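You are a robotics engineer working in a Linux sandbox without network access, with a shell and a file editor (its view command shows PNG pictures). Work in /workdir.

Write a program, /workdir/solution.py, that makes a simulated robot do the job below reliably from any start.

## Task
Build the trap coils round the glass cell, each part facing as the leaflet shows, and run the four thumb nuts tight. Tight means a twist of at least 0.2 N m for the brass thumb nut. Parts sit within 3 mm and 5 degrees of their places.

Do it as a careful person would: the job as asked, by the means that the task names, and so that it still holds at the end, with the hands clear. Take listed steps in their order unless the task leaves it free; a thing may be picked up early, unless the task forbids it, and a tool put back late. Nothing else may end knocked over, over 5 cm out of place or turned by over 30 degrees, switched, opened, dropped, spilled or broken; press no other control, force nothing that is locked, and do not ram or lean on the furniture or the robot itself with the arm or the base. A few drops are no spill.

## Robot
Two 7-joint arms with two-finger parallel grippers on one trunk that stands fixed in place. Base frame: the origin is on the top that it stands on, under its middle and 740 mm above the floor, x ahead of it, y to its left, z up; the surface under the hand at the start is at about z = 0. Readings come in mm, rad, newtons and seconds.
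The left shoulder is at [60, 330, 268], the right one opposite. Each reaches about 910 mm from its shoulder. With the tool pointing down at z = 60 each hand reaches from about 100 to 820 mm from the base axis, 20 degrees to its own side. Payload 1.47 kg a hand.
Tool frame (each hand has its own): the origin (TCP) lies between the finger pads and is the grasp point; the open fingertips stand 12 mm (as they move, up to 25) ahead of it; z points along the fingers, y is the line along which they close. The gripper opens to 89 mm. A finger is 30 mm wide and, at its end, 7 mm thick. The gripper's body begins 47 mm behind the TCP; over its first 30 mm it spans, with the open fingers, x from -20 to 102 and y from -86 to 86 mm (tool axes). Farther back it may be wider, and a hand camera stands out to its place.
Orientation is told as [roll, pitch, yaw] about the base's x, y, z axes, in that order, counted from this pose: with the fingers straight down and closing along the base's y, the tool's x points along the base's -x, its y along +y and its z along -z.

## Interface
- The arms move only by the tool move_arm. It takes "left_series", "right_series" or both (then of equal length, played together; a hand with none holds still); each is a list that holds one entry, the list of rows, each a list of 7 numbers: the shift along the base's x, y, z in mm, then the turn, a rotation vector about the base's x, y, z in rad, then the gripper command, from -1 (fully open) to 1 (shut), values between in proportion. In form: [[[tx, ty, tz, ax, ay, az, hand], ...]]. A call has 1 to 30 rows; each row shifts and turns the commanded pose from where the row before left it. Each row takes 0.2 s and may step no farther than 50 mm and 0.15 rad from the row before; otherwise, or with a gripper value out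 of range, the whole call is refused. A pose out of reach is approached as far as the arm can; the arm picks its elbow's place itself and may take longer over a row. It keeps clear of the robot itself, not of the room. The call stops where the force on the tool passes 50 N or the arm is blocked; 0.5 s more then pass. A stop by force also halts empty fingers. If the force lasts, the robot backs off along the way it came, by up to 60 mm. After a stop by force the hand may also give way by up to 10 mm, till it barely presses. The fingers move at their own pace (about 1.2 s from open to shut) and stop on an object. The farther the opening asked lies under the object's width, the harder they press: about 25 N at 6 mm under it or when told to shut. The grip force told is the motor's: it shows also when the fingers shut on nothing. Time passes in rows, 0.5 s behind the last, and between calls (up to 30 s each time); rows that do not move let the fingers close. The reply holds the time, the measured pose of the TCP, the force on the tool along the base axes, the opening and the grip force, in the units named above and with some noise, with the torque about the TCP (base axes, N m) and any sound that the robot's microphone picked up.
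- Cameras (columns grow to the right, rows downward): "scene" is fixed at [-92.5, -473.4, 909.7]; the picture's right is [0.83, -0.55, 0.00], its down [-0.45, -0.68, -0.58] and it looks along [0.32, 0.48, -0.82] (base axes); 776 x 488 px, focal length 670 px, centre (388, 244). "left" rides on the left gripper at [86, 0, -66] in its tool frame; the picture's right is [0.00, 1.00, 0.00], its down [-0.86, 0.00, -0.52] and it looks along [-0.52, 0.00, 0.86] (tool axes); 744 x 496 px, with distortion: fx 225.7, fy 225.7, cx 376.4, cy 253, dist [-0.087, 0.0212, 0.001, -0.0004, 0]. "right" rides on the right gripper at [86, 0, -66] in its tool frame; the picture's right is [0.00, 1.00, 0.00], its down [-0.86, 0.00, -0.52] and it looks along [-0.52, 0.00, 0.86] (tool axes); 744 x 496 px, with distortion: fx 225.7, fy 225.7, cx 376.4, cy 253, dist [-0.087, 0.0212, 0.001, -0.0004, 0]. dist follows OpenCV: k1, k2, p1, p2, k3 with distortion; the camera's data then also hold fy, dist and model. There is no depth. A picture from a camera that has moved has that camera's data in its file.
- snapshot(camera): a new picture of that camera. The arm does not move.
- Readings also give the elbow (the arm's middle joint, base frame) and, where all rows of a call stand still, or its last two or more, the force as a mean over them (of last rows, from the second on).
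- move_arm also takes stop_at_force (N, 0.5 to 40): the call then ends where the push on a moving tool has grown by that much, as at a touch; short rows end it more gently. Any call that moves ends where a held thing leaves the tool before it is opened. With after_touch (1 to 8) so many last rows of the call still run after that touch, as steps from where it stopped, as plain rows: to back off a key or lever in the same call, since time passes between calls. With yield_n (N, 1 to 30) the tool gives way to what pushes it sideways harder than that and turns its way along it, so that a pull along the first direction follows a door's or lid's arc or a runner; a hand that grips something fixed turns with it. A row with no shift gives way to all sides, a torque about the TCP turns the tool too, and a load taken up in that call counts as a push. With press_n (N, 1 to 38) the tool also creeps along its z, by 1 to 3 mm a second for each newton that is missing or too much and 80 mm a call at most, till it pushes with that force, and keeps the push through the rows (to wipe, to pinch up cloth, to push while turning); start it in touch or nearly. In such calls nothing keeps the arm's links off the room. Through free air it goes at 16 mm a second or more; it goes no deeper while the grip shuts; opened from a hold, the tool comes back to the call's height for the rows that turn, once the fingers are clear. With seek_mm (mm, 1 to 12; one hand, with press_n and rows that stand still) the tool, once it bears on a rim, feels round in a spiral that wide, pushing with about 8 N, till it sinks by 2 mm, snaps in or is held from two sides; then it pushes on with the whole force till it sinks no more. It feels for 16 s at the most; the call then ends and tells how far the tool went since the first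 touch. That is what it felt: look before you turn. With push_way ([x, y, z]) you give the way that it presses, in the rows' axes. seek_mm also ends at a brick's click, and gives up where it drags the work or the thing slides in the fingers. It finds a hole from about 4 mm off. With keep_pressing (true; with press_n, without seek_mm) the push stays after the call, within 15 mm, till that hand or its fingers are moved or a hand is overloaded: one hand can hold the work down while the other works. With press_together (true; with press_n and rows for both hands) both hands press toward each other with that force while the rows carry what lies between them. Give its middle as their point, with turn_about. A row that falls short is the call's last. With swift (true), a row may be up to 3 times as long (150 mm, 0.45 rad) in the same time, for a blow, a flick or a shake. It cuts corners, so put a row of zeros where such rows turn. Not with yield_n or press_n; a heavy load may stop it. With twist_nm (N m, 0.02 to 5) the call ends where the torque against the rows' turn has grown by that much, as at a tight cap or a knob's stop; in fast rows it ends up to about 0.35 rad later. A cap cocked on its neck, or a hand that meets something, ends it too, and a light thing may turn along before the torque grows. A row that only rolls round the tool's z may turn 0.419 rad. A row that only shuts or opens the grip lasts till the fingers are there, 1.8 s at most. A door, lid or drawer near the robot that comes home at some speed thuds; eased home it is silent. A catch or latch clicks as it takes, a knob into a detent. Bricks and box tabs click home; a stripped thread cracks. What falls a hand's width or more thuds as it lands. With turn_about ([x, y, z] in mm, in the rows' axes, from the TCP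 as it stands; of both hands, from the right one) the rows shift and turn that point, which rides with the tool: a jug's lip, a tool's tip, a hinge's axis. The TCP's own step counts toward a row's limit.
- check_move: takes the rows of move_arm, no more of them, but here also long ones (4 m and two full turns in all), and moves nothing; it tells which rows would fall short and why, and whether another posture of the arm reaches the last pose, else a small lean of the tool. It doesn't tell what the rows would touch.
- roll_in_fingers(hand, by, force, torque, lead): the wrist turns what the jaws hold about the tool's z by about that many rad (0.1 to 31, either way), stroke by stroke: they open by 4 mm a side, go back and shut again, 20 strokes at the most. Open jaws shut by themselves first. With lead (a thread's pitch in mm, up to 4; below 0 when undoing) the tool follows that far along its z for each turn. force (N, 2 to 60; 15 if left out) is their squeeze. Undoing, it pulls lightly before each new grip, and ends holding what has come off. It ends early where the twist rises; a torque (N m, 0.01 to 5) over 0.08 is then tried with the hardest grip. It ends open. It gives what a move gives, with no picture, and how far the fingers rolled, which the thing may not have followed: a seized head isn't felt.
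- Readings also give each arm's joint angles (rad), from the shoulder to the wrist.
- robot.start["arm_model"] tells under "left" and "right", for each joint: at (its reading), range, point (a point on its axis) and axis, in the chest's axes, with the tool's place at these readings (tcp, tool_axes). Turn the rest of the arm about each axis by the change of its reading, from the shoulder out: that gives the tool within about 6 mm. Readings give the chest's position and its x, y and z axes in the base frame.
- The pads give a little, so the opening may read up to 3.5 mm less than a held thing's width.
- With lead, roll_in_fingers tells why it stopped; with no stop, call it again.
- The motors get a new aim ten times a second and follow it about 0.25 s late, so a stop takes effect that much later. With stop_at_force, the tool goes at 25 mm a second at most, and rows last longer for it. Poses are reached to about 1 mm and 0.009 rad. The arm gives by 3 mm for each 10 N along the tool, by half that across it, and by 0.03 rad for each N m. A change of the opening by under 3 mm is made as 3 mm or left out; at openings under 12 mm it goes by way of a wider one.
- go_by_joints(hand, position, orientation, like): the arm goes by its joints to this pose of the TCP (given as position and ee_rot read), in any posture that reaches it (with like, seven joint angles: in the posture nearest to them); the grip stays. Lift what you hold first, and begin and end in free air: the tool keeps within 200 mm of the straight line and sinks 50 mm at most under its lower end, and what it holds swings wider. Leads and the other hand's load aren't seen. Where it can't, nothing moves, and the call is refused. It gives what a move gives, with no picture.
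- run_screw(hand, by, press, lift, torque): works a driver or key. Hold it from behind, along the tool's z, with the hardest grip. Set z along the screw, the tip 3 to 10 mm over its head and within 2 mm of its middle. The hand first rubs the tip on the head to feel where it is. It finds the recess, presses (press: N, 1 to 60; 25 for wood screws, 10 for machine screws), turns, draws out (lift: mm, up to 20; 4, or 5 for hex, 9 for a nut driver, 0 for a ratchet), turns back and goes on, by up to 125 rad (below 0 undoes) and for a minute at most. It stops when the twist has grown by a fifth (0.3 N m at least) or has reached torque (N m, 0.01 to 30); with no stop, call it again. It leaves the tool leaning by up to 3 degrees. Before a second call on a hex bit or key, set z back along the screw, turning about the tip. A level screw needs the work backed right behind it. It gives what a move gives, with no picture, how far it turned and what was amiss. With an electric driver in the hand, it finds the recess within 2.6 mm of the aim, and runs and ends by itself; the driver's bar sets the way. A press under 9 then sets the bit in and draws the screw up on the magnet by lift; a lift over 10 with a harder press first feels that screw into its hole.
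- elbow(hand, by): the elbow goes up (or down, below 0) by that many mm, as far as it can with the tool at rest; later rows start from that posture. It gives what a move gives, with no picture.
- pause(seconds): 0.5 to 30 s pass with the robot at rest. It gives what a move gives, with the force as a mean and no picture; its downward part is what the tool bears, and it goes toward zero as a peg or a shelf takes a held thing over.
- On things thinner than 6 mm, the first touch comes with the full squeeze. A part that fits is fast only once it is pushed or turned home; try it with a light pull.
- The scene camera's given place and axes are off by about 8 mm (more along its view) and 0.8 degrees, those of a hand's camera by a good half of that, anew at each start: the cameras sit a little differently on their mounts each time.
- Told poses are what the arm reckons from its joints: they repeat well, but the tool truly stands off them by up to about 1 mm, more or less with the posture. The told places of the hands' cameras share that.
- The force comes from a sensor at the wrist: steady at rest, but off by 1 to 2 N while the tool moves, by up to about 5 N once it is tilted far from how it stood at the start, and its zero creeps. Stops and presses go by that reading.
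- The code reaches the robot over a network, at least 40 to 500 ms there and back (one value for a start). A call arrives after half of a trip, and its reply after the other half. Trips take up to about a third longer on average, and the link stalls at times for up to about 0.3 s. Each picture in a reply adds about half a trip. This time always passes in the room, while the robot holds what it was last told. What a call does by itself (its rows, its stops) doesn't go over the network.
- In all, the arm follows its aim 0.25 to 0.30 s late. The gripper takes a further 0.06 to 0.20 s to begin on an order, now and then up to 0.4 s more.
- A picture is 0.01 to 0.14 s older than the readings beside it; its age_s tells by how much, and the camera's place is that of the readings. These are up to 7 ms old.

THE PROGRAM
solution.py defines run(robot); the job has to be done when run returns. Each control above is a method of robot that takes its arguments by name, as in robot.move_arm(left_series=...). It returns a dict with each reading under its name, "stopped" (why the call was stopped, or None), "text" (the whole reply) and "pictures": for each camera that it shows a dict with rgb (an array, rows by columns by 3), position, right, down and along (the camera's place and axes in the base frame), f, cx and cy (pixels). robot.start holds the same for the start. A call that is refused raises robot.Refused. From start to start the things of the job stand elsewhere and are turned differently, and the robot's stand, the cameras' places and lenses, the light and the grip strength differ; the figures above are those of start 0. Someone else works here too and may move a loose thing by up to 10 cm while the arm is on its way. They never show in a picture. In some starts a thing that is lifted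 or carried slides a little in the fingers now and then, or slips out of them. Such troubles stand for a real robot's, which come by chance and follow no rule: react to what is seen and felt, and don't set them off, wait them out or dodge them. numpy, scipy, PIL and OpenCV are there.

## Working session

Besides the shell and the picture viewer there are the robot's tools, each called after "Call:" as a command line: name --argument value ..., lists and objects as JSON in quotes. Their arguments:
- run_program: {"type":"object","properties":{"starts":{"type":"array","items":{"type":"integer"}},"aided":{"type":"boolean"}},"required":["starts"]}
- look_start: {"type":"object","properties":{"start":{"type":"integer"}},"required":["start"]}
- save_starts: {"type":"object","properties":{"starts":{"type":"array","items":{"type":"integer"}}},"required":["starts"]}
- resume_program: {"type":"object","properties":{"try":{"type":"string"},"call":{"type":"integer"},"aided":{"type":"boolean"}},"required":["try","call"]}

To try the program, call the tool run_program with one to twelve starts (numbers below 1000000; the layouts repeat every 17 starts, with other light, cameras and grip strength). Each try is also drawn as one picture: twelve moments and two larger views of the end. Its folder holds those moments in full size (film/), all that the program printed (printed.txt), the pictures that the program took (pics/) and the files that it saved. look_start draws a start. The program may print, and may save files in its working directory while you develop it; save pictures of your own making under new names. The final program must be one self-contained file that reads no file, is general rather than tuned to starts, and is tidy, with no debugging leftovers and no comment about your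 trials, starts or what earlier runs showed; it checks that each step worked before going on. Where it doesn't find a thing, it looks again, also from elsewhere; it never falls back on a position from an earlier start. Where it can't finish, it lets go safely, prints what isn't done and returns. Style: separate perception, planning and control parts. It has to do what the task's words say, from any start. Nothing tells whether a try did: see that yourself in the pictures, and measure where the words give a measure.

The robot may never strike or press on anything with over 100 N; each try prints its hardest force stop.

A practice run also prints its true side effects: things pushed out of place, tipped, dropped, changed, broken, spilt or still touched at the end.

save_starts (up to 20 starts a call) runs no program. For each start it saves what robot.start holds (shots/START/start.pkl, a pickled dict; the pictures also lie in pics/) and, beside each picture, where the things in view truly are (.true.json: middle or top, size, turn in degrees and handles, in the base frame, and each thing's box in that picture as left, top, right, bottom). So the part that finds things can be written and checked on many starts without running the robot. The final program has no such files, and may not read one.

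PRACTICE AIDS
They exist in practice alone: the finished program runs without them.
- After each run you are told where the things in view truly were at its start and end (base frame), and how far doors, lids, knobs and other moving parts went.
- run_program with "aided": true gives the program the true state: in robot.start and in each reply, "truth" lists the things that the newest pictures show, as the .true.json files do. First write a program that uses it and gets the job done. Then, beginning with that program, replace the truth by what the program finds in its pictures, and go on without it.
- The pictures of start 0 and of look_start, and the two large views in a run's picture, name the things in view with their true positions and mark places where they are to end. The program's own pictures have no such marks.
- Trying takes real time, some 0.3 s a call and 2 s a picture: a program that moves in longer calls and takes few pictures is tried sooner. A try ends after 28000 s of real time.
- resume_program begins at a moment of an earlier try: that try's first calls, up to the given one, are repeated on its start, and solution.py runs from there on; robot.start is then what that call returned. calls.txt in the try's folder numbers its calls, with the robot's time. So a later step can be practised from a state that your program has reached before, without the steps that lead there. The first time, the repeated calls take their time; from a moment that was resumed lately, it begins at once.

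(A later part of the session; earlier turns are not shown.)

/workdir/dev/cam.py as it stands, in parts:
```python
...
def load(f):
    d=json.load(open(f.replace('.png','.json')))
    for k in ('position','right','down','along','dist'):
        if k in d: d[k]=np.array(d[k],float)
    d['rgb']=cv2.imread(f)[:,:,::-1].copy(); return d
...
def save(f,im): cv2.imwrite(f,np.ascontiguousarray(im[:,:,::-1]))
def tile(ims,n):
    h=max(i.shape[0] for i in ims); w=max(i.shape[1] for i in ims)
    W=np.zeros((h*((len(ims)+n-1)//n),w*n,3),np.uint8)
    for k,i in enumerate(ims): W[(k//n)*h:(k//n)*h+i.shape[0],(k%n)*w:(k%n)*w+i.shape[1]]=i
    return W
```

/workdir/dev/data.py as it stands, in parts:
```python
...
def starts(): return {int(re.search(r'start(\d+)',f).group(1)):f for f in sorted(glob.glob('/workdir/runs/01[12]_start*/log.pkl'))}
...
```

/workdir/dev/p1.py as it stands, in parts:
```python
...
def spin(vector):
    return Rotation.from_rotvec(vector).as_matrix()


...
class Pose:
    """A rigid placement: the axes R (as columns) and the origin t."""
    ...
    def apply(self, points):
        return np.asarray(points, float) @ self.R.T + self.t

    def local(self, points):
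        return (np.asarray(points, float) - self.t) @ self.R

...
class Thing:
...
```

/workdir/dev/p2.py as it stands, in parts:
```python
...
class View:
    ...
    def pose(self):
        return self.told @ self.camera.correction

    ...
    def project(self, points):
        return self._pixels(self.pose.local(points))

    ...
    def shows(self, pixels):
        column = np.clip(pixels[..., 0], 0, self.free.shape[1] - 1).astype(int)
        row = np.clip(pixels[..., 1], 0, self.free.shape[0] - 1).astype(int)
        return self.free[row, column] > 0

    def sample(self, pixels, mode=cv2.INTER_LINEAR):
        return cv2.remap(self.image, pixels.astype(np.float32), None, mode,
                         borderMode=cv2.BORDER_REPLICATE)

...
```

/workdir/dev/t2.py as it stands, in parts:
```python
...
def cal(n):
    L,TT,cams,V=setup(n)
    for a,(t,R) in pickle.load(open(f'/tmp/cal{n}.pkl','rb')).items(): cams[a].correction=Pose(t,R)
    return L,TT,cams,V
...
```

```bash
cd /workdir && cat dev/p3.py
```

```text
# =============================================================================================
# Perception: finding things
# =============================================================================================

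TABLE = (-90.0, 700.0, -760.0, 760.0)


class FloorPlan:
    """The views laid over each other on level planes; what lies in a plane shows sharply."""

    GRAIN = 2.0

    def __init__(self, views, region=TABLE):
        self.views = views
        self.x, self.y = np.meshgrid(np.arange(region[0], region[1], self.GRAIN),
                                     np.arange(region[2], region[3], self.GRAIN), indexing="ij")
        spots = np.stack([self.x, self.y, np.full_like(self.x, 20.0)], -1).reshape(-1, 3)
        self.unblocked = [~hidden_by([Thing(ROBOT_BODY, Pose())], view.pose.t, spots)
                          .reshape(self.x.shape) for view in views]
        self.planes = {}

    def _plane(self, height):
        if height not in self.planes:
            points = np.stack([self.x, self.y, np.full_like(self.x, height)], -1)
            layers, total = [], np.zeros(self.x.shape, np.float32)
            for view, unblocked in zip(self.views, self.unblocked):
                pixels = view.project(points)
                ways = points - view.pose.t
                far = np.linalg.norm(ways, axis=-1)
                weight = ramp(-ways[..., 2] / far, 0.45, 0.8) * (350 / far) ** 2
                weight *= view.shows(pixels) & unblocked
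                shown = weight > 0
                tones = [tone.astype(np.float16) for tone in view.tones(view.sample(pixels)[shown])]
                layers.append((shown, weight[shown].astype(np.float16), tones))
                total += weight
            self.planes[height] = layers, total
        return self.planes[height]

    def layer(self, colour, height):
        """How much each spot of the plane at this height looks like that surface."""
        layers, total = self._plane(height)
        likeness = np.zeros(self.x.shape, np.float32)
        for shown, weight, tones in layers:
            likeness[shown] += weight * LIKENESS[colour](*[t.astype(np.float32) for t in tones])
        return likeness / (total + 0.05)

    def mean(self, layer, inside, extent):
        """The mean of the layer, round each spot, over the offsets for which inside(x, y) holds."""
        steps = self.GRAIN * np.arange(-math.ceil(extent / self.GRAIN),
                                       math.ceil(extent / self.GRAIN) + 1)
        kernel = inside(*np.meshgrid(steps, steps, indexing="ij")).astype(np.float32)
        return cv2.filter2D(layer, -1, kernel / kernel.sum(), borderType=cv2.BORDER_REPLICATE)

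    def band(self, layer, inner, outer):
        return self.mean(layer, lambda x, y: (np.hypot(x, y) >= inner) & (np.hypot(x, y) <= outer),
                         outer)

    def value(self, layer, points):
        points = np.asarray(points)
        i = np.round((points[..., 0] - self.x[0, 0]) / self.GRAIN).astype(int)
        j = np.round((points[..., 1] - self.y[0, 0]) / self.GRAIN).astype(int)
        return layer[np.clip(i, 0, layer.shape[0] - 1), np.clip(j, 0, layer.shape[1] - 1)]

    def peaks(self, score, least, apart, count):
        """The best spots of a score that lie on the grey table, as (x, y, 0)."""
        on_table = cv2.blur(self.layer("grey", 8), (71, 71)) > 0.3
        score, found = score * on_table, []
        while len(found) < count and score.max() > least:
            index = np.unravel_index(score.argmax(), score.shape)
            found.append(np.array([self.x[index], self.y[index], 0.0]))
            score = np.where(np.hypot(self.x - found[-1][0], self.y - found[-1][1]) < apart, 0, score)
        return found


def best_fit(guesses, views, others, spread, reaches=(4, 2.5, 1.5, 1), keep=2):
    """Fits the likeliest of the guesses and returns the best one with its match."""
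    views = nearest_views(guesses[0].middle, views, 5)
    if not views:
        return guesses[0], 0.0
    if len(guesses) > keep:
        for guess in guesses:
            fit(guess, views, others, spread, reaches[:2])
        guesses = sorted(guesses, key=lambda guess: -match(guess, views, others)[0])[:keep]
    for guess in guesses:
        fit(guess, views, others, spread, reaches)
    return max(((guess, match(guess, views, others)[0]) for guess in guesses), key=lambda g: g[1])


def ring_guesses(plan, kind):
    """Rings by their colour and bore; the ears give the turn, to within a quarter."""
    layer = plan.layer(kind.shapes[0].colour, 8 if kind is PLATE else 18)
    score = plan.band(layer, 22, 40) - 0.5 * plan.band(layer, 0, 10) - plan.band(layer, 68, 76)
    guesses = []
    for spot in plan.peaks(score, 0.4, 80, 4):
        around = (plan.x - spot[0]) + 1j * (plan.y - spot[1])
        ears = (np.abs(around) > 49) & (np.abs(around) < 66)
        phase = np.angle(np.sum(layer[ears] * np.exp(4j * np.angle(around[ears]))))
        guesses.append(Thing(kind, Pose(spot, about_z((phase - math.pi) / 4))))
    return guesses


def faced(thing, turns, views, others):
    """The thing, in that one of so many like-looking turns at which its cues are seen."""
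    cue = thing.kind.shapes[-1].colour
    views = nearest_views(thing.middle, views, 5)

    def shown(guess):
        traces = [trace(guess, view, others, 1, cues=True) for view in views]
        contrasts = [value for edges in traces for value in edges.contrast[edges.colours == cue]]
        return sum(contrasts) / (len(contrasts) + 10)

    return max((Thing(thing.kind, thing.pose @ Pose(R=about_z(k * TURN / turns)))
                for k in range(turns)), key=shown)


def find_rings(plan, kind, others):
    found = [best_fit([guess], plan.views, others, ON_LEVEL) for guess in ring_guesses(plan, kind)]
    return [(faced(ring, 4, plan.views, others), quality) for ring, quality in found]


def find_stands(plan, others):
    """The stand by its black cradle and the four rods beside it."""
    black = plan.layer("black", 48)
    cradles = plan.band(black, 0, 16) - plan.band(black, 38, 50)
    columns = np.minimum(plan.layer("rod", 75), plan.layer("rod", 100))
    rods = cv2.dilate(plan.band(columns, 0, 3) - plan.band(columns, 7, 12), np.ones((3, 3)))
    shifts = np.stack(np.meshgrid(*[np.arange(-14, 15, 2.0)] * 2, [0.0]), -1).reshape(-1, 3)
    feet = np.array([(x, y, 0.0) for x, y in RODS])
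    guesses = []
    for spot in plan.peaks(cradles, 0.1, 30, 8):
        for yaw in np.arange(0, TURN, 0.035):
            centres = spot + shifts - about_z(yaw) @ [0, 74.5, 0]
            seen = plan.value(rods, centres[:, None] + feet @ about_z(yaw).T)
            score = np.sqrt(np.maximum(seen, 0)).mean(axis=1) + plan.value(cradles, spot + shifts)
            guesses.append((score.max(), Pose(centres[score.argmax()], about_z(yaw))))
    if not guesses:
        return []
    pose = max(guesses, key=lambda guess: guess[0])[1]
    return [best_fit([Thing(STAND, pose)], plan.views, others, ON_LEVEL, (2.5, 1.5, 1, 1))]


def find_cells(plan, others):
    """The cell by its green knob; the tint of the glass tells which way it points."""
    green, glass = plan.layer("green", 48), plan.layer("glass", 18)
    body = np.array([(x, y, 0.0) for x in (-6, 0, 6) for y in range(-96, -36, 4)])
    found = []
    for spot in plan.peaks(plan.band(green, 0, 8) - plan.band(green, 17, 24), 0.25, 30, 3):
        turns = [about_z(yaw) for yaw in np.arange(0, TURN, 0.04)]
        turn = max(turns, key=lambda R: plan.value(glass, spot + body @ R.T).mean())
        guess = Thing(CELL, Pose(spot - turn @ CELL.shapes[0].pose.t * [1, 1, 0], turn))
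        found.append(best_fit([guess], plan.views, others, ON_LEVEL))
    return found


def find_boards(plan, others):
    white = plan.layer("white", 8)
    scores = []
    yaws = np.arange(0, math.pi, math.pi / 30)
    for yaw in yaws:
        def out(x, y, c=math.cos(yaw), s=math.sin(yaw)):
            return np.maximum(np.abs(c * x + s * y) - 52, np.abs(c * y - s * x) - 105)
        scores.append(plan.mean(white, lambda x, y: out(x, y) < 0, 120)
                      - plan.mean(white, lambda x, y: np.abs(out(x, y) - 8) < 6, 135))
    found = []
    for spot in plan.peaks(np.max(scores, axis=0), 0.25, 100, 3):
        yaw = yaws[np.argmax([plan.value(score, spot) for score in scores])]
        if not covered(spot, others):
            board, quality = best_fit([Thing(BOARD, Pose(spot, about_z(yaw)))], plan.views, others,
                                      ON_LEVEL, (6, 4, 2.5, 1.5, 1))
            found.append((faced(board, 2, plan.views, others), quality))
    return found


def find_leaflets(plan, others):
    """The leaflet by its foot: a long straight step from the table up to brighter paper."""
    paper = plan.layer("paper", 0)
    scores = []
    yaws = np.arange(-0.3, 0.301, 0.0125)
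    step = np.clip(cv2.Sobel(cv2.GaussianBlur(paper, (0, 0), 1.0), -1, 0, 1) / 8, -0.02, 0.03)
    for yaw in yaws:
        def foot(x, y, c=math.cos(yaw), s=math.sin(yaw)):
            return (np.abs(c * x + s * y) <= 1.5) & (np.abs(c * y - s * x) < 210)
        scores.append(plan.mean(step, foot, 215))
    found = []
    for spot in plan.peaks(np.max(scores, axis=0) * (plan.x > 300), 0.006, 15, 1):
        yaw = yaws[np.argmax([plan.value(score, spot) for score in scores])]
        guesses = [Thing(LEAFLET, Pose(spot, about_z(yaw)) @ Pose((0, aside, 0)))
                   for aside in (-30, -15, 0, 15, 30)]
        found.append(best_fit(guesses, plan.views, others, ON_LEVEL, (6, 4, 2.5, 1.5)))
    return found


def resting(kind, middle, tilt, heading, floor):
    """A thing with its middle over that spot, tilted toward heading and resting on floor."""
    turn = about_z(heading) @ spin([0, tilt, 0])
    origin = middle - turn @ kind.middle
    origin[2] = floor - (kind.points @ turn[2]).min()
    return Thing(kind, Pose(origin, turn))


def floors(spot, others):
    """The heights on which a thing at this spot may stand."""
    boards = [other for other in others if other.kind is BOARD]
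    margins = [(np.abs(board.pose.local(spot)) - BOARD.shapes[0].half)[:2].max() for board in boards]
    if margins and abs(min(margins)) > 10:
        return [BOARD_TOP if min(margins) < 0 else 0.0]
    return [0.0, BOARD_TOP]


NUT_ON_RIM = 0.75


def lie_of(kind, spot, views, others, tilts, enough):
    """Fits a spacer or a nut at this spot: upright if that matches, else in the other tilts."""
    upright = [resting(kind, spot, 0.0, 0.0, floor) for floor in floors(spot, others)]
    best = best_fit(upright, views, others, ON_LEVEL)
    for tilt in tilts if best[1] < enough else ():
        headings = np.arange(8) * TURN / 8 if tilt < math.pi else [0.0]
        guesses = [resting(kind, spot, tilt, heading, floor)
                   for heading in headings for floor in floors(spot, others)]
        thing, quality = best_fit(guesses, views, others, (20, 20, 0.5, 0.01, 0.01, 0.4))
        if quality - 0.05 > best[1]:
            best = thing, quality - 0.05
    return best


def find_nuts(plan, others):
    brass = plan.layer("brass", 18)
    spots = plan.peaks(plan.band(brass, 0, 11) - plan.band(brass, 20, 28), 0.2, 22, 9)
    return [lie_of(NUT, spot, plan.views, others, (NUT_ON_RIM,), 0.7)
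            for spot in spots if not covered(spot, others)]


def find_spacers(plan, others):
    """Standing spacers as dark columns through three planes, lying ones as dark bars."""
    layers = [plan.layer("black", height) for height in (18, 32, 48)]
    columns = np.min([plan.band(layer, 0, 6) - plan.band(layer, 14, 22) for layer in layers], axis=0)
    found = [lie_of(SPACER, spot, plan.views, others, (), 0)
             for spot in plan.peaks(columns, 0.12, 14, 12) if not covered(spot, others)]
    others = others + [thing for thing, quality in found if quality > GOOD_MATCH]
    low, scores = plan.layer("black", 8), []
    yaws = np.arange(0, math.pi, math.pi / 16)
    for yaw in yaws:
        def out(x, y, c=math.cos(yaw), s=math.sin(yaw)):
            return np.maximum(np.abs(c * x + s * y) - 29, np.abs(c * y - s * x) - 8)
        scores.append(plan.mean(low, lambda x, y: out(x, y) < -1, 32)
                      - plan.mean(low, lambda x, y: np.abs(out(x, y) - 8) < 3, 45))
    for spot in plan.peaks(np.max(scores, axis=0), 0.22, 16, 10):
        yaw = yaws[np.argmax([plan.value(score, spot) for score in scores])]
        if not covered(spot, others):
            guesses = [resting(SPACER, spot, TURN / 4, yaw, floor) for floor in floors(spot, others)]
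            found.append(best_fit(guesses, plan.views, others, (20, 20, 1, 0.03, 0.03, 0.3)))
    return found


def covered(spot, others):
    """Whether one of the things, other than the flat board, takes up this spot of the table."""
    for other in others:
        if other.kind is LEAFLET:
            ahead, aside, _ = other.pose.local(spot)
            if ahead > 0 and abs(aside) < 210:
                return True
        elif other.kind is not BOARD and np.hypot(*(other.points - spot).T[:2]).min() < 4:
            return True
    return False


GOOD_MATCH = 0.45
FINDERS = {
    LEAFLET: find_leaflets, BOARD: find_boards, STAND: find_stands,
    PLATE: lambda plan, others: find_rings(plan, PLATE, others),
    RED_COIL: lambda plan, others: find_rings(plan, RED_COIL, others),
    BLUE_COIL: lambda plan, others: find_rings(plan, BLUE_COIL, others),
    CELL: find_cells, SPACER: find_spacers, NUT: find_nuts,
}

STOCK = {LEAFLET: 1, BOARD: 1, STAND: 1, PLATE: 2, RED_COIL: 1, BLUE_COIL: 1, CELL: 1,
         SPACER: 4, NUT: 4}


class Scene:
    """Where everything is believed to be."""

    def __init__(self):
        self.body = Thing(ROBOT_BODY, Pose())
        self.loose = []
        self.mounted = []
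        self.last_seen = []

    @property
    def things(self):
        return [self.body] + self.loose + self.mounted

    @property
    def obstacles(self):
        return self.things + [thing for thing in self.last_seen if self.missing(thing.kind)]

    @property
    def stand(self):
        return next(iter(self.of(STAND)), None)

    def of(self, kind):
        return [thing for thing in self.loose if thing.kind is kind]

    def missing(self, kind):
        return STOCK[kind] - sum(thing.kind is kind for thing in self.things)

    def move_stand(self, pose):
        change = pose @ self.stand.pose.inverse()
        for thing in [self.stand] + self.mounted:
            thing.pose = change @ thing.pose

    def lose(self, thing):
        self.loose.remove(thing)
        self.last_seen.append(thing)

    def search(self, views, region=TABLE):
        """Adds the missing things that these views show."""
        plan = FloorPlan(views, region)
        for kind, finder in FINDERS.items():
            found = finder(plan, self.things) if self.missing(kind) else []
            for thing, quality in sorted(found, key=lambda item: -item[1]):
                twins = [other for other in self.things if other.kind is kind
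                         and flat_distance(other.middle, thing.middle) < 12]
                if quality > GOOD_MATCH and self.missing(kind) and not twins:
                    self.loose.append(thing)
        self.last_seen = [thing for thing in self.last_seen if self.missing(thing.kind)]

    def vanished(self, view, held=()):
        """The loose things that this view should show well, but doesn't."""
        gone = []
        for thing in self.loose:
            near = flat_distance(thing.middle, view.pose.t) < 1.1 * view.pose.t[2]
            if near and thing.kind not in (LEAFLET, STAND):
                others = [other for other in self.things if other is not thing] + list(held)
                guess, quality = best_fit([Thing(thing.kind, thing.pose)], [view], others,
                                          (3, 3, 0, 0, 0, 0.05), (3, 1.5))
                girth = 2 * thing.kind.size * view.focal[0] / np.linalg.norm(thing.middle - view.pose.t)
                if quality < 0.25 and match(guess, [view], others)[1] > 0.5 * girth:
                    gone.append(thing)
        return gone
```

```bash
cd /workdir && cat dev/base.py && cat dev/t1.py && cat dev/all1.sh && cat dev/data.py
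```

```text
import numpy as np, cv2, math, time, pickle, os
from scipy.spatial.transform import Rotation as Rot
np.set_printoptions(precision=2,suppress=True,linewidth=170)
R0=np.array([[-1.,0,0],[0,1,0],[0,0,-1]])
def rpy(r,p,y): return Rot.from_euler('xyz',[r,p,y]).as_matrix()@R0
def rv(R): return Rot.from_matrix(R).as_rotvec()
def rz(a): return Rot.from_euler('z',a).as_matrix()
LOG=[]
class Arm:
    def __init__(s,robot,name,b=(0,0,0)):
        s.r=robot; s.n=name; s.b=np.array(b,float); s.take(robot.start); s.g=1-robot.start[name+'_gripper_width']/44.4; s.g=max(-1,min(1,s.g)); s.sync()
        if robot.start[name+'_finger_force']>5: s.g=1
        s.sh=np.array([60,330 if name=='left' else -330])
    def sync(s): s.cp=s.p.copy(); s.cR=s.R.copy()
    def take(s,rep):
        s.rep=rep
        s.p=np.array(rep[s.n+'_position'],float)+s.b; s.R=rpy(*rep[s.n+'_ee_rot']); s.F=np.array(rep[s.n+'_ft_force']); s.M=np.array(rep[s.n+'_ft_torque']); s.w=rep[s.n+'_gripper_width']; s.q=rep[s.n+'_joint angles']
    def say(s,t): print(f"{s.rep['clock']:6.1f} {t}: p{s.p} r{s.rep[s.n+'_ee_rot']} F{s.F} M{s.M} w{s.w} f{s.rep[s.n+'_finger_force']}",str(s.rep["stopped"] or "")[:22],s.extra())
    def extra(s): return {k:v for k,v in s.rep.items() if not k.startswith(("left","right","chest","stopped")) and k not in("arm_model","truth","clock",'text','stopped','pictures')} or ''
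    def play(s,rows,**kw):
        for i in range(0,len(rows),30):
            ch=[[float(v) for v in r] for r in rows[i:i+30]]
            rep=s.r.move_arm(**{s.n+'_series':[ch]},**kw); s.take(rep)
            for r in ch: s.cp=s.cp+r[:3]; s.cR=Rot.from_rotvec(r[3:6]).as_matrix()@s.cR
            if rep['stopped'] or np.linalg.norm(s.cp-s.p)>4: s.sync()
            if rep['stopped']: break
        return rep
    def go(s,p,R=None,g=None,step=45,rstep=0.14,**kw):
        R=s.cR if R is None else R
        if g is not None: s.g=g
        d=np.array(p,float)-s.cp; w=rv(R@s.cR.T)
        n=max(1,int(math.ceil(max(np.linalg.norm(d)/step,np.linalg.norm(w)/rstep))))
        return s.play([[*d/n,*w/n,s.g]]*n,**kw)
    def by(s,d,**kw): return s.go(s.cp+d,**kw)
    def az(s,p): return math.atan2(p[1]-s.sh[1],p[0]-s.sh[0])
    def fly(s,p,yaw,g=None):
        if g is not None: s.g=g
        y0=math.atan2(-s.cR[1,0],-s.cR[0,0]); j=s.q[6]*(1 if s.n=='left' else -1); r0=(y0-s.az(s.cp)-j)%(2*math.pi)+j
        r1=(yaw-s.az(p))%(2*math.pi); dy=r1-r0+s.az(p)-s.az(s.cp); d=np.array(p,float)-s.cp
        n=max(1,int(math.ceil(max(np.linalg.norm(d)/45,abs(dy)/0.14))))
        s.play([[*d/n,0,0,dy/n,s.g]]*n)
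        if np.linalg.norm(rv(rpy(0,0,yaw)@s.cR.T))>2e-2 or np.linalg.norm(s.cp-p)>0.1: print('fly fix',s.rep['text'][-300:] if s.rep['stopped'] else ''); s.go(p,rpy(0,0,yaw))
    def grip(s,w):
        s.g=1-w/44.4; return s.play([[0,0,0,0,0,0,s.g]])
    def settle(s,p,R,tol=0.35):
        s.go(p,R)
        for i in range(6):
            e=p-s.p; w=rv(R@s.R.T)
            if np.linalg.norm(e[:2])<tol and abs(w[2])<0.005: break
            s.play([[e[0]*.7,e[1]*.7,4,0,0,w[2]*.7,s.g],[0,0,-4,0,0,0,s.g]])
        print('   settle',i,p-s.p,rv(R@s.R.T)*1000)
    def snap(s,tag=''):
        p=s.r.snapshot(camera=s.n)['pictures'][s.n]; LOG.append((tag,s.n,s.rep,p)); pickle.dump(LOG,open('log.pkl','wb')); return p
S=np.array([363.94,96.75,0]); SY=math.radians(-89.73)
def st(x,y,z): return S+rz(SY)@[x,y,z]
import sys,time,pickle
exec(''.join(open(f'/workdir/dev/p{i}.py').read() for i in (1,2,3)))
from data import starts,get
np.set_printoptions(precision=2,suppress=True,linewidth=170)
NAME={'coil stand':(STAND,(0,-21,-57)),'copper cooling plate':(PLATE,(6.2,0,-4)),'red coil':(RED_COIL,(-4.2,0,-9.5)),'blue coil':(BLUE_COIL,(-4.2,0,-9.5)),'glass vacuum cell':(CELL,(0,35.5,-22)),'black spacer':(SPACER,(0,0,-29)),'brass thumb nut':(NUT,(0,0,-7.5)),'peg board':(BOARD,(0,0,-12)),'coil leaflet':(LEAFLET,(0,-96.5,-133))}
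def truths(T):
    out=[]
    for t in T:
        if t['name'] in NAME:
            k,o=NAME[t['name']]; R=about_z(math.radians(t['yaw'])); th=Thing(k,Pose(np.array(t['centre'])+R@o,R)); th.tilt=t['tilt']
            if k is LEAFLET: th.pose=th.pose@Pose(R=about_z(math.pi/2))
            out.append(th)
    return out
def report(kind,found,TT):
    s=[];used=set()
    for th,q in [f for f in sorted(found,key=lambda f:-f[1]) if f[1]>0.3]:
        c=[t for t in TT if t.kind is kind]
        t=min(c,key=lambda t:np.linalg.norm(t.middle-th.middle)) if c else None
        if t is None or np.linalg.norm(t.middle-th.middle)>12: s.append(f'FALSE q{q:.2f} at {th.middle.round()}'); continue
        d=th.middle-t.middle; a=math.degrees(th.pose.tilt)-t.tilt if kind in(NUT,SPACER) else math.degrees(wrap(th.pose.yaw-t.pose.yaw))
        s+=[] if id(t) in used else [f'q{q:.2f} {np.linalg.norm(d):.1f}mm {a:.0f}d']; used.add(id(t))
    miss=[t.middle.round() for t in TT if t.kind is kind and id(t) not in used]
    print('  ',kind.name,'|'.join(s),('MISSED',miss) if miss else '')
def setup(n):
    L,T,_=get(n); cams={a:Camera() for a in('left','right')}
    V=[View(p,cams[a],Pose(rep[a+'_position'],Rotation.from_euler('xyz',rep[a+'_ee_rot']).as_matrix()@DOWNWARD),88.8) for tag,a,rep,p in L]
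    for v,l in zip(V,L): v.tag,v.arm=l[:2]
    return L,truths(T),cams,V
if __name__=='__main__':
  for n in [int(a) for a in sys.argv[1:]] or sorted(starts()):
    t0=time.time(); L,TT,cams,V=setup(n); S=[v for v in V if v.tag=='survey']
    plan=FloorPlan(S); G=[g for k in RINGS for g in ring_guesses(plan,k)]
    print(n,'rings',len(G))
    for a,c in cams.items():
        th=[Thing(g.kind,g.pose) for g in G]
        calibrate(c,[v for v in S if v.arm==a],th,[],(6,4,3,2,1.5,1,1)); c1=c.correction
        calibrate(c,[v for v in V if v.arm==a],th,[],(2,1.5,1,1)); c2=c.correction
        0 and print('  ',a,CAMERA_MOUNT.R@c2.t,np.degrees(spin_of(c2.R)),'survey only diff',CAMERA_MOUNT.R@(c1.t-c2.t),np.degrees(spin_of(c1.R@c2.R.T)))
    pickle.dump({a:(c.correction.t,c.correction.R) for a,c in cams.items()},open(f'/tmp/cal{n}.pkl','wb'))
    plan=FloorPlan(S); known=[Thing(ROBOT_BODY,Pose())]
    for k,f in FINDERS.items():
        t1=time.time(); found=f(plan,known); report(k,found,TT)
        cnt={PLATE:2,SPACER:4,NUT:4}.get(k,1)
        new=[]
        for t,q in sorted(found,key=lambda f:-f[1]):
            if len(new)<cnt and q>GOOD_MATCH and all(flat_distance(t.middle,o.middle)>12 for o in new): new.append(t)
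        known+=new
    pickle.dump([(t.kind.name,t.pose.t,t.pose.R) for t in known],open(f'/tmp/scene{n}.pkl','wb'))
    print('   time',round(time.time()-t0,1))
(OMP_NUM_THREADS=1 python3 t1.py 0 1 2 3 4 5 6 7 > /tmp/a.txt & OMP_NUM_THREADS=1 python3 t1.py 8 9 10 11 12 13 14 16 > /tmp/b.txt; wait) && cat /tmp/a.txt /tmp/b.txt | tr -d '\n' | sed 's/time [0-9]*\.[0-9]/\n/g; s/   */ /g; s/ -\?0d//g; s/ [012]\.[0-9]mm//g; s/q0//g'
import pickle,glob,re,numpy as np
def starts(): return {int(re.search(r'start(\d+)',f).group(1)):f for f in sorted(glob.glob('/workdir/runs/01[12]_start*/log.pkl'))}
def get(n): return pickle.load(open(starts()[n],'rb'))
```

```bash
cd /workdir && ls /tmp/scene*.pkl /tmp/cal*.pkl; cat dev/t2.py dev/cam.py dev/t3.py dev/e1.py dev/e2.py; ls runs; ls runs/009_start4; tail -20 runs/009_start4/printed.txt
```

```text
/tmp/cal0.pkl
/tmp/cal1.pkl
/tmp/cal10.pkl
/tmp/cal11.pkl
/tmp/cal12.pkl
/tmp/cal13.pkl
/tmp/cal14.pkl
/tmp/cal16.pkl
/tmp/cal2.pkl
/tmp/cal3.pkl
/tmp/cal4.pkl
/tmp/cal5.pkl
/tmp/cal6.pkl
/tmp/cal7.pkl
/tmp/cal8.pkl
/tmp/cal9.pkl
/tmp/scene0.pkl
/tmp/scene1.pkl
/tmp/scene10.pkl
/tmp/scene11.pkl
/tmp/scene12.pkl
/tmp/scene13.pkl
/tmp/scene14.pkl
/tmp/scene16.pkl
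/tmp/scene2.pkl
/tmp/scene3.pkl
/tmp/scene4.pkl
/tmp/scene5.pkl
/tmp/scene6.pkl
/tmp/scene7.pkl
/tmp/scene8.pkl
/tmp/scene9.pkl
from t1 import *
from cam import save,tile
def cal(n):
    L,TT,cams,V=setup(n)
    for a,(t,R) in pickle.load(open(f'/tmp/cal{n}.pkl','rb')).items(): cams[a].correction=Pose(t,R)
    return L,TT,cams,V
def overlay(v,things,centre,half=60,k=4,others=()):
    u=v.project(centre); im=cv2.warpAffine(np.clip(v.image,0,255).astype(np.uint8),np.array([[k,0,k*(half-u[0])],[0,k,k*(half-u[1])]]),(2*half*k,2*half*k),flags=cv2.INTER_CUBIC)
    for t in things:
        P,_,_=outline(t,v,others,False)
        for p in v.project(P): cv2.circle(im,(int(round(k*(p[0]-u[0]+half))),int(round(k*(p[1]-u[1]+half)))),1,(0,255,0),-1)
    return im
if __name__=='__main__':
    ims=[]
    for n in (6,11,2):
        L,TT,cams,V=cal(n); b=[t for t in TT if t.kind is BOARD][0]; fit(b,V,[],ON_LEVEL)
        x,y=np.meshgrid(np.arange(-60,60,.5),np.arange(-110,110,.5))
        for z in (10,22):
            P=b.pose.apply(np.stack([x,y,z+0*x],-1)); vs=nearest_views(b.middle,V,5)
            im=np.mean([v.sample(v.project(P)) for v in vs],0); ims.append(im.astype(np.uint8))
            g=cv2.GaussianBlur(im.mean(2),(0,0),3); g=g-cv2.GaussianBlur(g,(0,0),10); g[(abs(x)>45)|(abs(y)>98)]=0
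            o=[]
            for i in range(5):
                k=np.unravel_index(g.argmin(),g.shape); o.append((x[k],y[k])); g[np.hypot(x-x[k],y-y[k])<15]=0
            print(n,z,np.array(o).tolist())
    save('/workdir/pics/t.png',tile(ims,6))
import numpy as np, cv2, json, glob
def load(f):
    d=json.load(open(f.replace('.png','.json')))
    for k in ('position','right','down','along','dist'):
        if k in d: d[k]=np.array(d[k],float)
    d['rgb']=cv2.imread(f)[:,:,::-1].copy(); return d
def project(c,P):
    Q=np.asarray(P,float)-c['position']
    z=Q@c['along']; x=(Q@c['right'])/z; y=(Q@c['down'])/z
    if 'dist' in c:
        k1,k2,p1,p2,k3=c['dist']; r2=x*x+y*y; k=1+r2*(k1+r2*(k2+r2*k3))
        x,y=x*k+2*p1*x*y+p2*(r2+2*x*x), y*k+p1*(r2+2*y*y)+2*p2*x*y
    return np.stack([c['f']*x+c['cx'],c.get('fy',c['f'])*y+c['cy']],-1)
def ortho(c,o,ex,ey,w,h,res,interp=cv2.INTER_CUBIC):
    i,j=np.meshgrid((np.arange(w)-(w-1)/2)*res,(np.arange(h)-(h-1)/2)*res)
    P=np.array(o)+i[...,None]*np.array(ex)+j[...,None]*np.array(ey)
    uv=project(c,P).astype(np.float32)
    return cv2.remap(c['rgb'],uv[...,0],uv[...,1],interp)
def save(f,im): cv2.imwrite(f,np.ascontiguousarray(im[:,:,::-1]))
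def tile(ims,n):
    h=max(i.shape[0] for i in ims); w=max(i.shape[1] for i in ims)
    W=np.zeros((h*((len(ims)+n-1)//n),w*n,3),np.uint8)
    for k,i in enumerate(ims): W[(k//n)*h:(k//n)*h+i.shape[0],(k%n)*w:(k%n)*w+i.shape[1]]=i
    return W
from t2 import *
cams={a:Camera() for a in('left','right')}
for a,(t,R) in pickle.load(open('/tmp/cal4.pkl','rb')).items(): cams[a].correction=Pose(t,R)
LL=[l for r in ('007','008','009','010') for l in pickle.load(open(f'../runs/{r}_start4/log.pkl','rb'))]
def tool(l): return Pose(l[2][l[1]+'_position'],Rotation.from_euler('xyz',l[2][l[1]+'_ee_rot']).as_matrix()@DOWNWARD)
if __name__=='__main__':
    for i,l in enumerate(LL): print(i,l[0],l[1],tool(l).t,l[2][l[1]+'_gripper_width'],end=' | ')
def run(robot):
    L=Arm(robot,'left'); Rr=Arm(robot,'right')
    truth={}
    def note(rep):
        for t in rep.get('truth') or []: truth[(t['name'],tuple(t['centre']))]=t
    def shot(A,tag):
        A.play([[0,0,0,0,0,0,A.g]])
        rep=robot.snapshot(camera=A.n); note(rep); LOG.append((tag,A.n,A.rep,rep['pictures'][A.n]))
    for A in (L,Rr): A.go([A.p[0],A.p[1],max(300,A.p[2])],rpy(0,0,0))
    Rr.fly([330,-560,300],-1.2)
    for A,m in ((L,1),(Rr,-1)):
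        P=[(400,150,0),(300,110,90),(280,150,180),(330,480,200),(330,480,270),(420,450,-15)]
        for x,y,yaw in P:
            A.fly([x,m*y,300],m*math.radians(yaw)); shot(A,'survey')
        rings=[t for t in truth.values() if t['size'][1]==99]
        t=min(rings,key=lambda t:np.hypot(t['centre'][0]-330,t['centre'][1]-m*200))
        c=np.array([*t['centre'][:2],140.]); A.fly([*c[:2],300],A.az(c)+3.14)
        for rho in (0.8,2.4,3.9,5.5)[::-m]:
            A.fly(c,A.az(c)+rho); shot(A,'low')
        A.by([0,0,160]); A.fly([330,m*560,300],m*1.2+m*2)
    pickle.dump((LOG,list(truth.values()),robot.start['arm_model']),open('log.pkl','wb'))
    for t in truth.values():
        if t['centre'][0]<70 and t['centre'][1]<0:
            for A in (Rr,L):
              for yaw in (0,1.57,3.14,4.71):
                c=np.array([*t['centre'][:2],200]); mid=np.array([300,-120,250])
                y0=math.atan2(-A.cR[1,0],-A.cR[0,0]); dy=(yaw-A.az(c))%6.283-(y0-A.az(A.cp))%6.283+A.az(c)-A.az(A.cp)
                t0=time.time()
                r=robot.check_move(**{A.n+'_series':[[[*map(float,mid-A.cp),0,0,dy/2,0],[*map(float,c-mid),0,0,dy/2,0],[0,0,t['centre'][2]*1.5+18-200,0,0,0,0]]]})
                open('check.txt','a').write(f"{t['centre']} {A.n} {yaw} {time.time()-t0:.1f} {({k:v for k,v in r.items() if k not in ('text','truth')})}\n")
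import re
def run(robot):
    L=Arm(robot,'left'); A=Arm(robot,'right')
    for a in (L,A): a.go([a.p[0],a.p[1],max(300,a.p[2])],rpy(0,0,0))
    L.fly([330,560,300],1.2)
    out=open('check.txt','w')
    for az in (0,65,-50):
        u=np.array([math.cos(math.radians(az)),math.sin(math.radians(az)),0])
        for rho in (180,120,60):
            yaw=math.radians(az+rho); A.fly(np.array([60,-330,260])+330*u,yaw)
            for lean in (0,15,30,45):
                if rho!=180 and lean in(15,45): continue
                s=1 if rho>90 else -1
                R=rpy(0,0,yaw)@Rot.from_euler('y',-s*lean,degrees=True).as_matrix()
                if (R[:,2]@u)>0.01: R=rpy(0,0,yaw)@Rot.from_euler('y',s*lean,degrees=True).as_matrix()
                res=[]
                for z in (29,63,110,160,220):
                    rows=[[0,0,z-260,*rv(R@A.cR.T),0.1],[*(-70*u),0,0,0,0.1]]+[[*(-10*u),0,0,0,0.1]]*18
                    r=robot.check_move(right_series=[[[float(v) for v in w] for w in rows]])
                    t=r.get('right hand would fall short')
                    if not t: res.append(f'{z}:<80'); continue
                    m=re.search(r'\(row (\d+): ([^;]*);',t)
                    res.append(f"{z}:{260-10*(int(m.group(1))-3)} {m.group(2).replace('the arm would meet the robot','')[:12]}")
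                print(az,rho,lean,res,file=out,flush=True)
    print(t)
002_start4
003_start4
004_start15
005_start4
006_start4
007_start4
008_start4
009_start4
010_start4
011_start0
011_start13
011_start16
011_start9
012_start1
012_start10
012_start11
012_start12
012_start14
012_start2
012_start3
012_start4
012_start5
012_start6
012_start7
012_start8
013_start4
calls.txt
film
film.png
log.pkl
pics
printed.txt
solution.py
 216.6 enter: p[337.   96.6 129.5] r[-0.005, -0.004, -1.565] F[ 0.  -0.6 -3.5] M[0.08 0.1  0.01] w30.8 f28.0  
 218.7 slide: p[336.9  96.8 104.2] r[-0.003, -0.004, -1.565] F[-1.3 -0.2 -2.7] M[ 0.05 -0.01  0.03] w30.8 f27.9 stopped in row 7 (righ 
 220.2 open: p[336.9  96.9 104.2] r[-0.003, -0.002, -1.565] F[-0.2 -0.4  0.2] M[ 0.03 -0.03 -0.01] w41.2 f0.1  
 221.6 out: p[336.5  96.4 200.2] r[-0.003, -0.002, -1.565] F[-0.3 -0.5 -0.2] M[ 0.06 -0.05 -0.02] w41.2 f0.1  
   settle 3 [ 0.27  0.15 -0.1 ] [1.76 1.38 1.07]
 238.5 down: p[239.9 253.5  25.5] r[0.0, 0.001, -2.943] F[0.  0.3 0. ] M[-0.03  0.    0.01] w41.6 f0.1  
 239.8 grip: p[239.7 253.5  25.3] r[0.002, 0.001, -2.943] F[1.  0.2 0.1] M[-0.01 -0.04 -0.05] w30.4 f27.9  
 241.1 lift: p[239.1 253.1  45.2] r[0.005, 0.001, -2.942] F[ 0.2  0.1 -4.3] M[-0.11  0.    0.  ] w30.4 f28.0  
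 242.6 up: p[239.6 253.2 199.6] r[0.003, 0.001, -2.942] F[ 0.6  0.2 -4.1] M[-0.11  0.04  0.  ] w30.4 f27.6  
   settle 2 [-0.26 -0.18  0.4 ] [-3.   -0.01 -0.49]
 249.3 hover: p[337.2  96.8 142.2] r[0.0, -0.003, 1.576] F[ 0.1  0.2 -4. ] M[-0.03  0.12  0.01] w30.4 f27.9  
 251.6 enter: p[337.3  97.1 127.8] r[0.002, -0.003, 1.576] F[ 0.3  0.3 -4.2] M[-0.06  0.13  0.01] w30.4 f28.3  
 253.0 slide: p[337.1  96.2 122. ] r[0.0, -0.001, 1.576] F[ 0.2 -0.1 -2.8] M[-0.03  0.13  0.  ] w30.4 f28.9 stopped in row 4 (left 
 254.3 open: p[336.9  96.6 121.9] r[0.0, -0.001, 1.576] F[ 0.2  0.2 -0.1] M[-0.01  0.04  0.01] w41.2 f0.1  
 255.4 out: p[337.   96.9 200.3] r[-0.002, 0.0, 1.576] F[0.4 0.3 0. ] M[-0.03  0.05  0.  ] w41.2 f0.1  
   settle 3 [-0.2  0.4  0.4] [-2.   -2.   -3.18]
 269.6 grip: p[ 238.1 -203.5   28.3] r[0.0, -0.002, -3.14] F[-0.3 -0.1 -0.1] M[ 0.   -0.05 -0.01] w25.2 f28.1  
 271.1 up: p[ 237.2 -203.4  199.5] r[0.0, -0.002, -3.14] F[-0.8  0.4 -0.4] M[-0.06 -0.13  0.  ] w25.2 f28.5  
   settle 1 [ 0.13 -0.04  0.  ] [ 2.    2.   -3.18]
 277.8 enter: p[324.1  57.2 139.7] r[-0.004, 0.003, -3.14] F[ 1.   1.7 -1.6] M[-0.02 -0.05  0.  ] w25.2 f28.1 stopped in row 6 (righ 
```

View /workdir/start0/pics/000_scene.png

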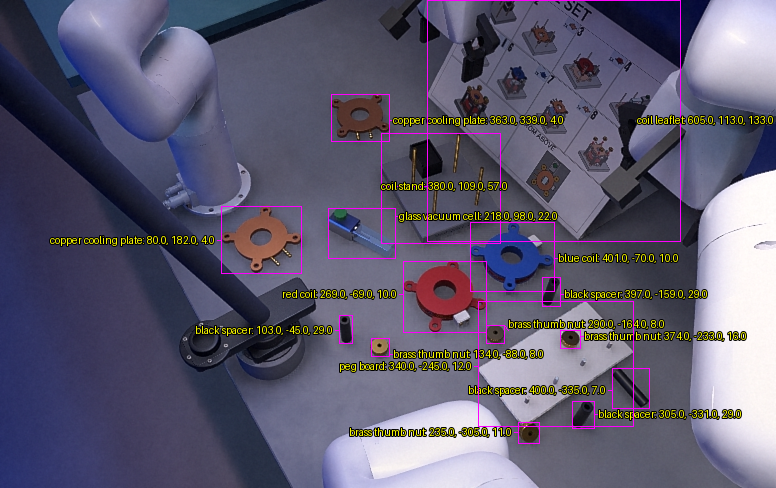

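```bash
cd /workdir/dev && cat > v2.py <<'E'
from t2 import *
K={k.name:k for k in (*STOCK,ROBOT_BODY)}
def scene(n): return [Thing(K[a],Pose(t,R)) for a,t,R in pickle.load(open(f'/tmp/scene{n}.pkl','rb'))]
if __name__=='__main__':
  ims=[]
  for n in sorted(starts()):
    L,TT,cams,V=cal(n); lf=[t for t in scene(n) if t.kind is LEAFLET][0]
    F=lf.pose@Pose(R=spin([0,.47,0])); y,z=np.meshgrid(np.arange(210,-210,-1.),np.arange(297,0,-1.))
    P=F.apply(np.stack([0*y-1,y,z],-1)); acc=0;W=1e-9
    for v in V:
        if v.tag!='survey': continue
        u=v.project(P); d=np.linalg.norm(P-v.pose.t,axis=-1); c=np.maximum((P-v.pose.t)@F.R[:,0],0)/d
        w=(v.shows(u)*(v.pose.local(P)[...,2]>20)*(c*300/d)**8)[...,None]; acc=acc+w*v.sample(u)/v.grey*100; W=W+w
    ims.append(np.clip(acc/W,0,255).astype(np.uint8))
  save('/workdir/pics/t.png',tile(ims,4))
E
python3 v2.py
```

```text
(no output)
```

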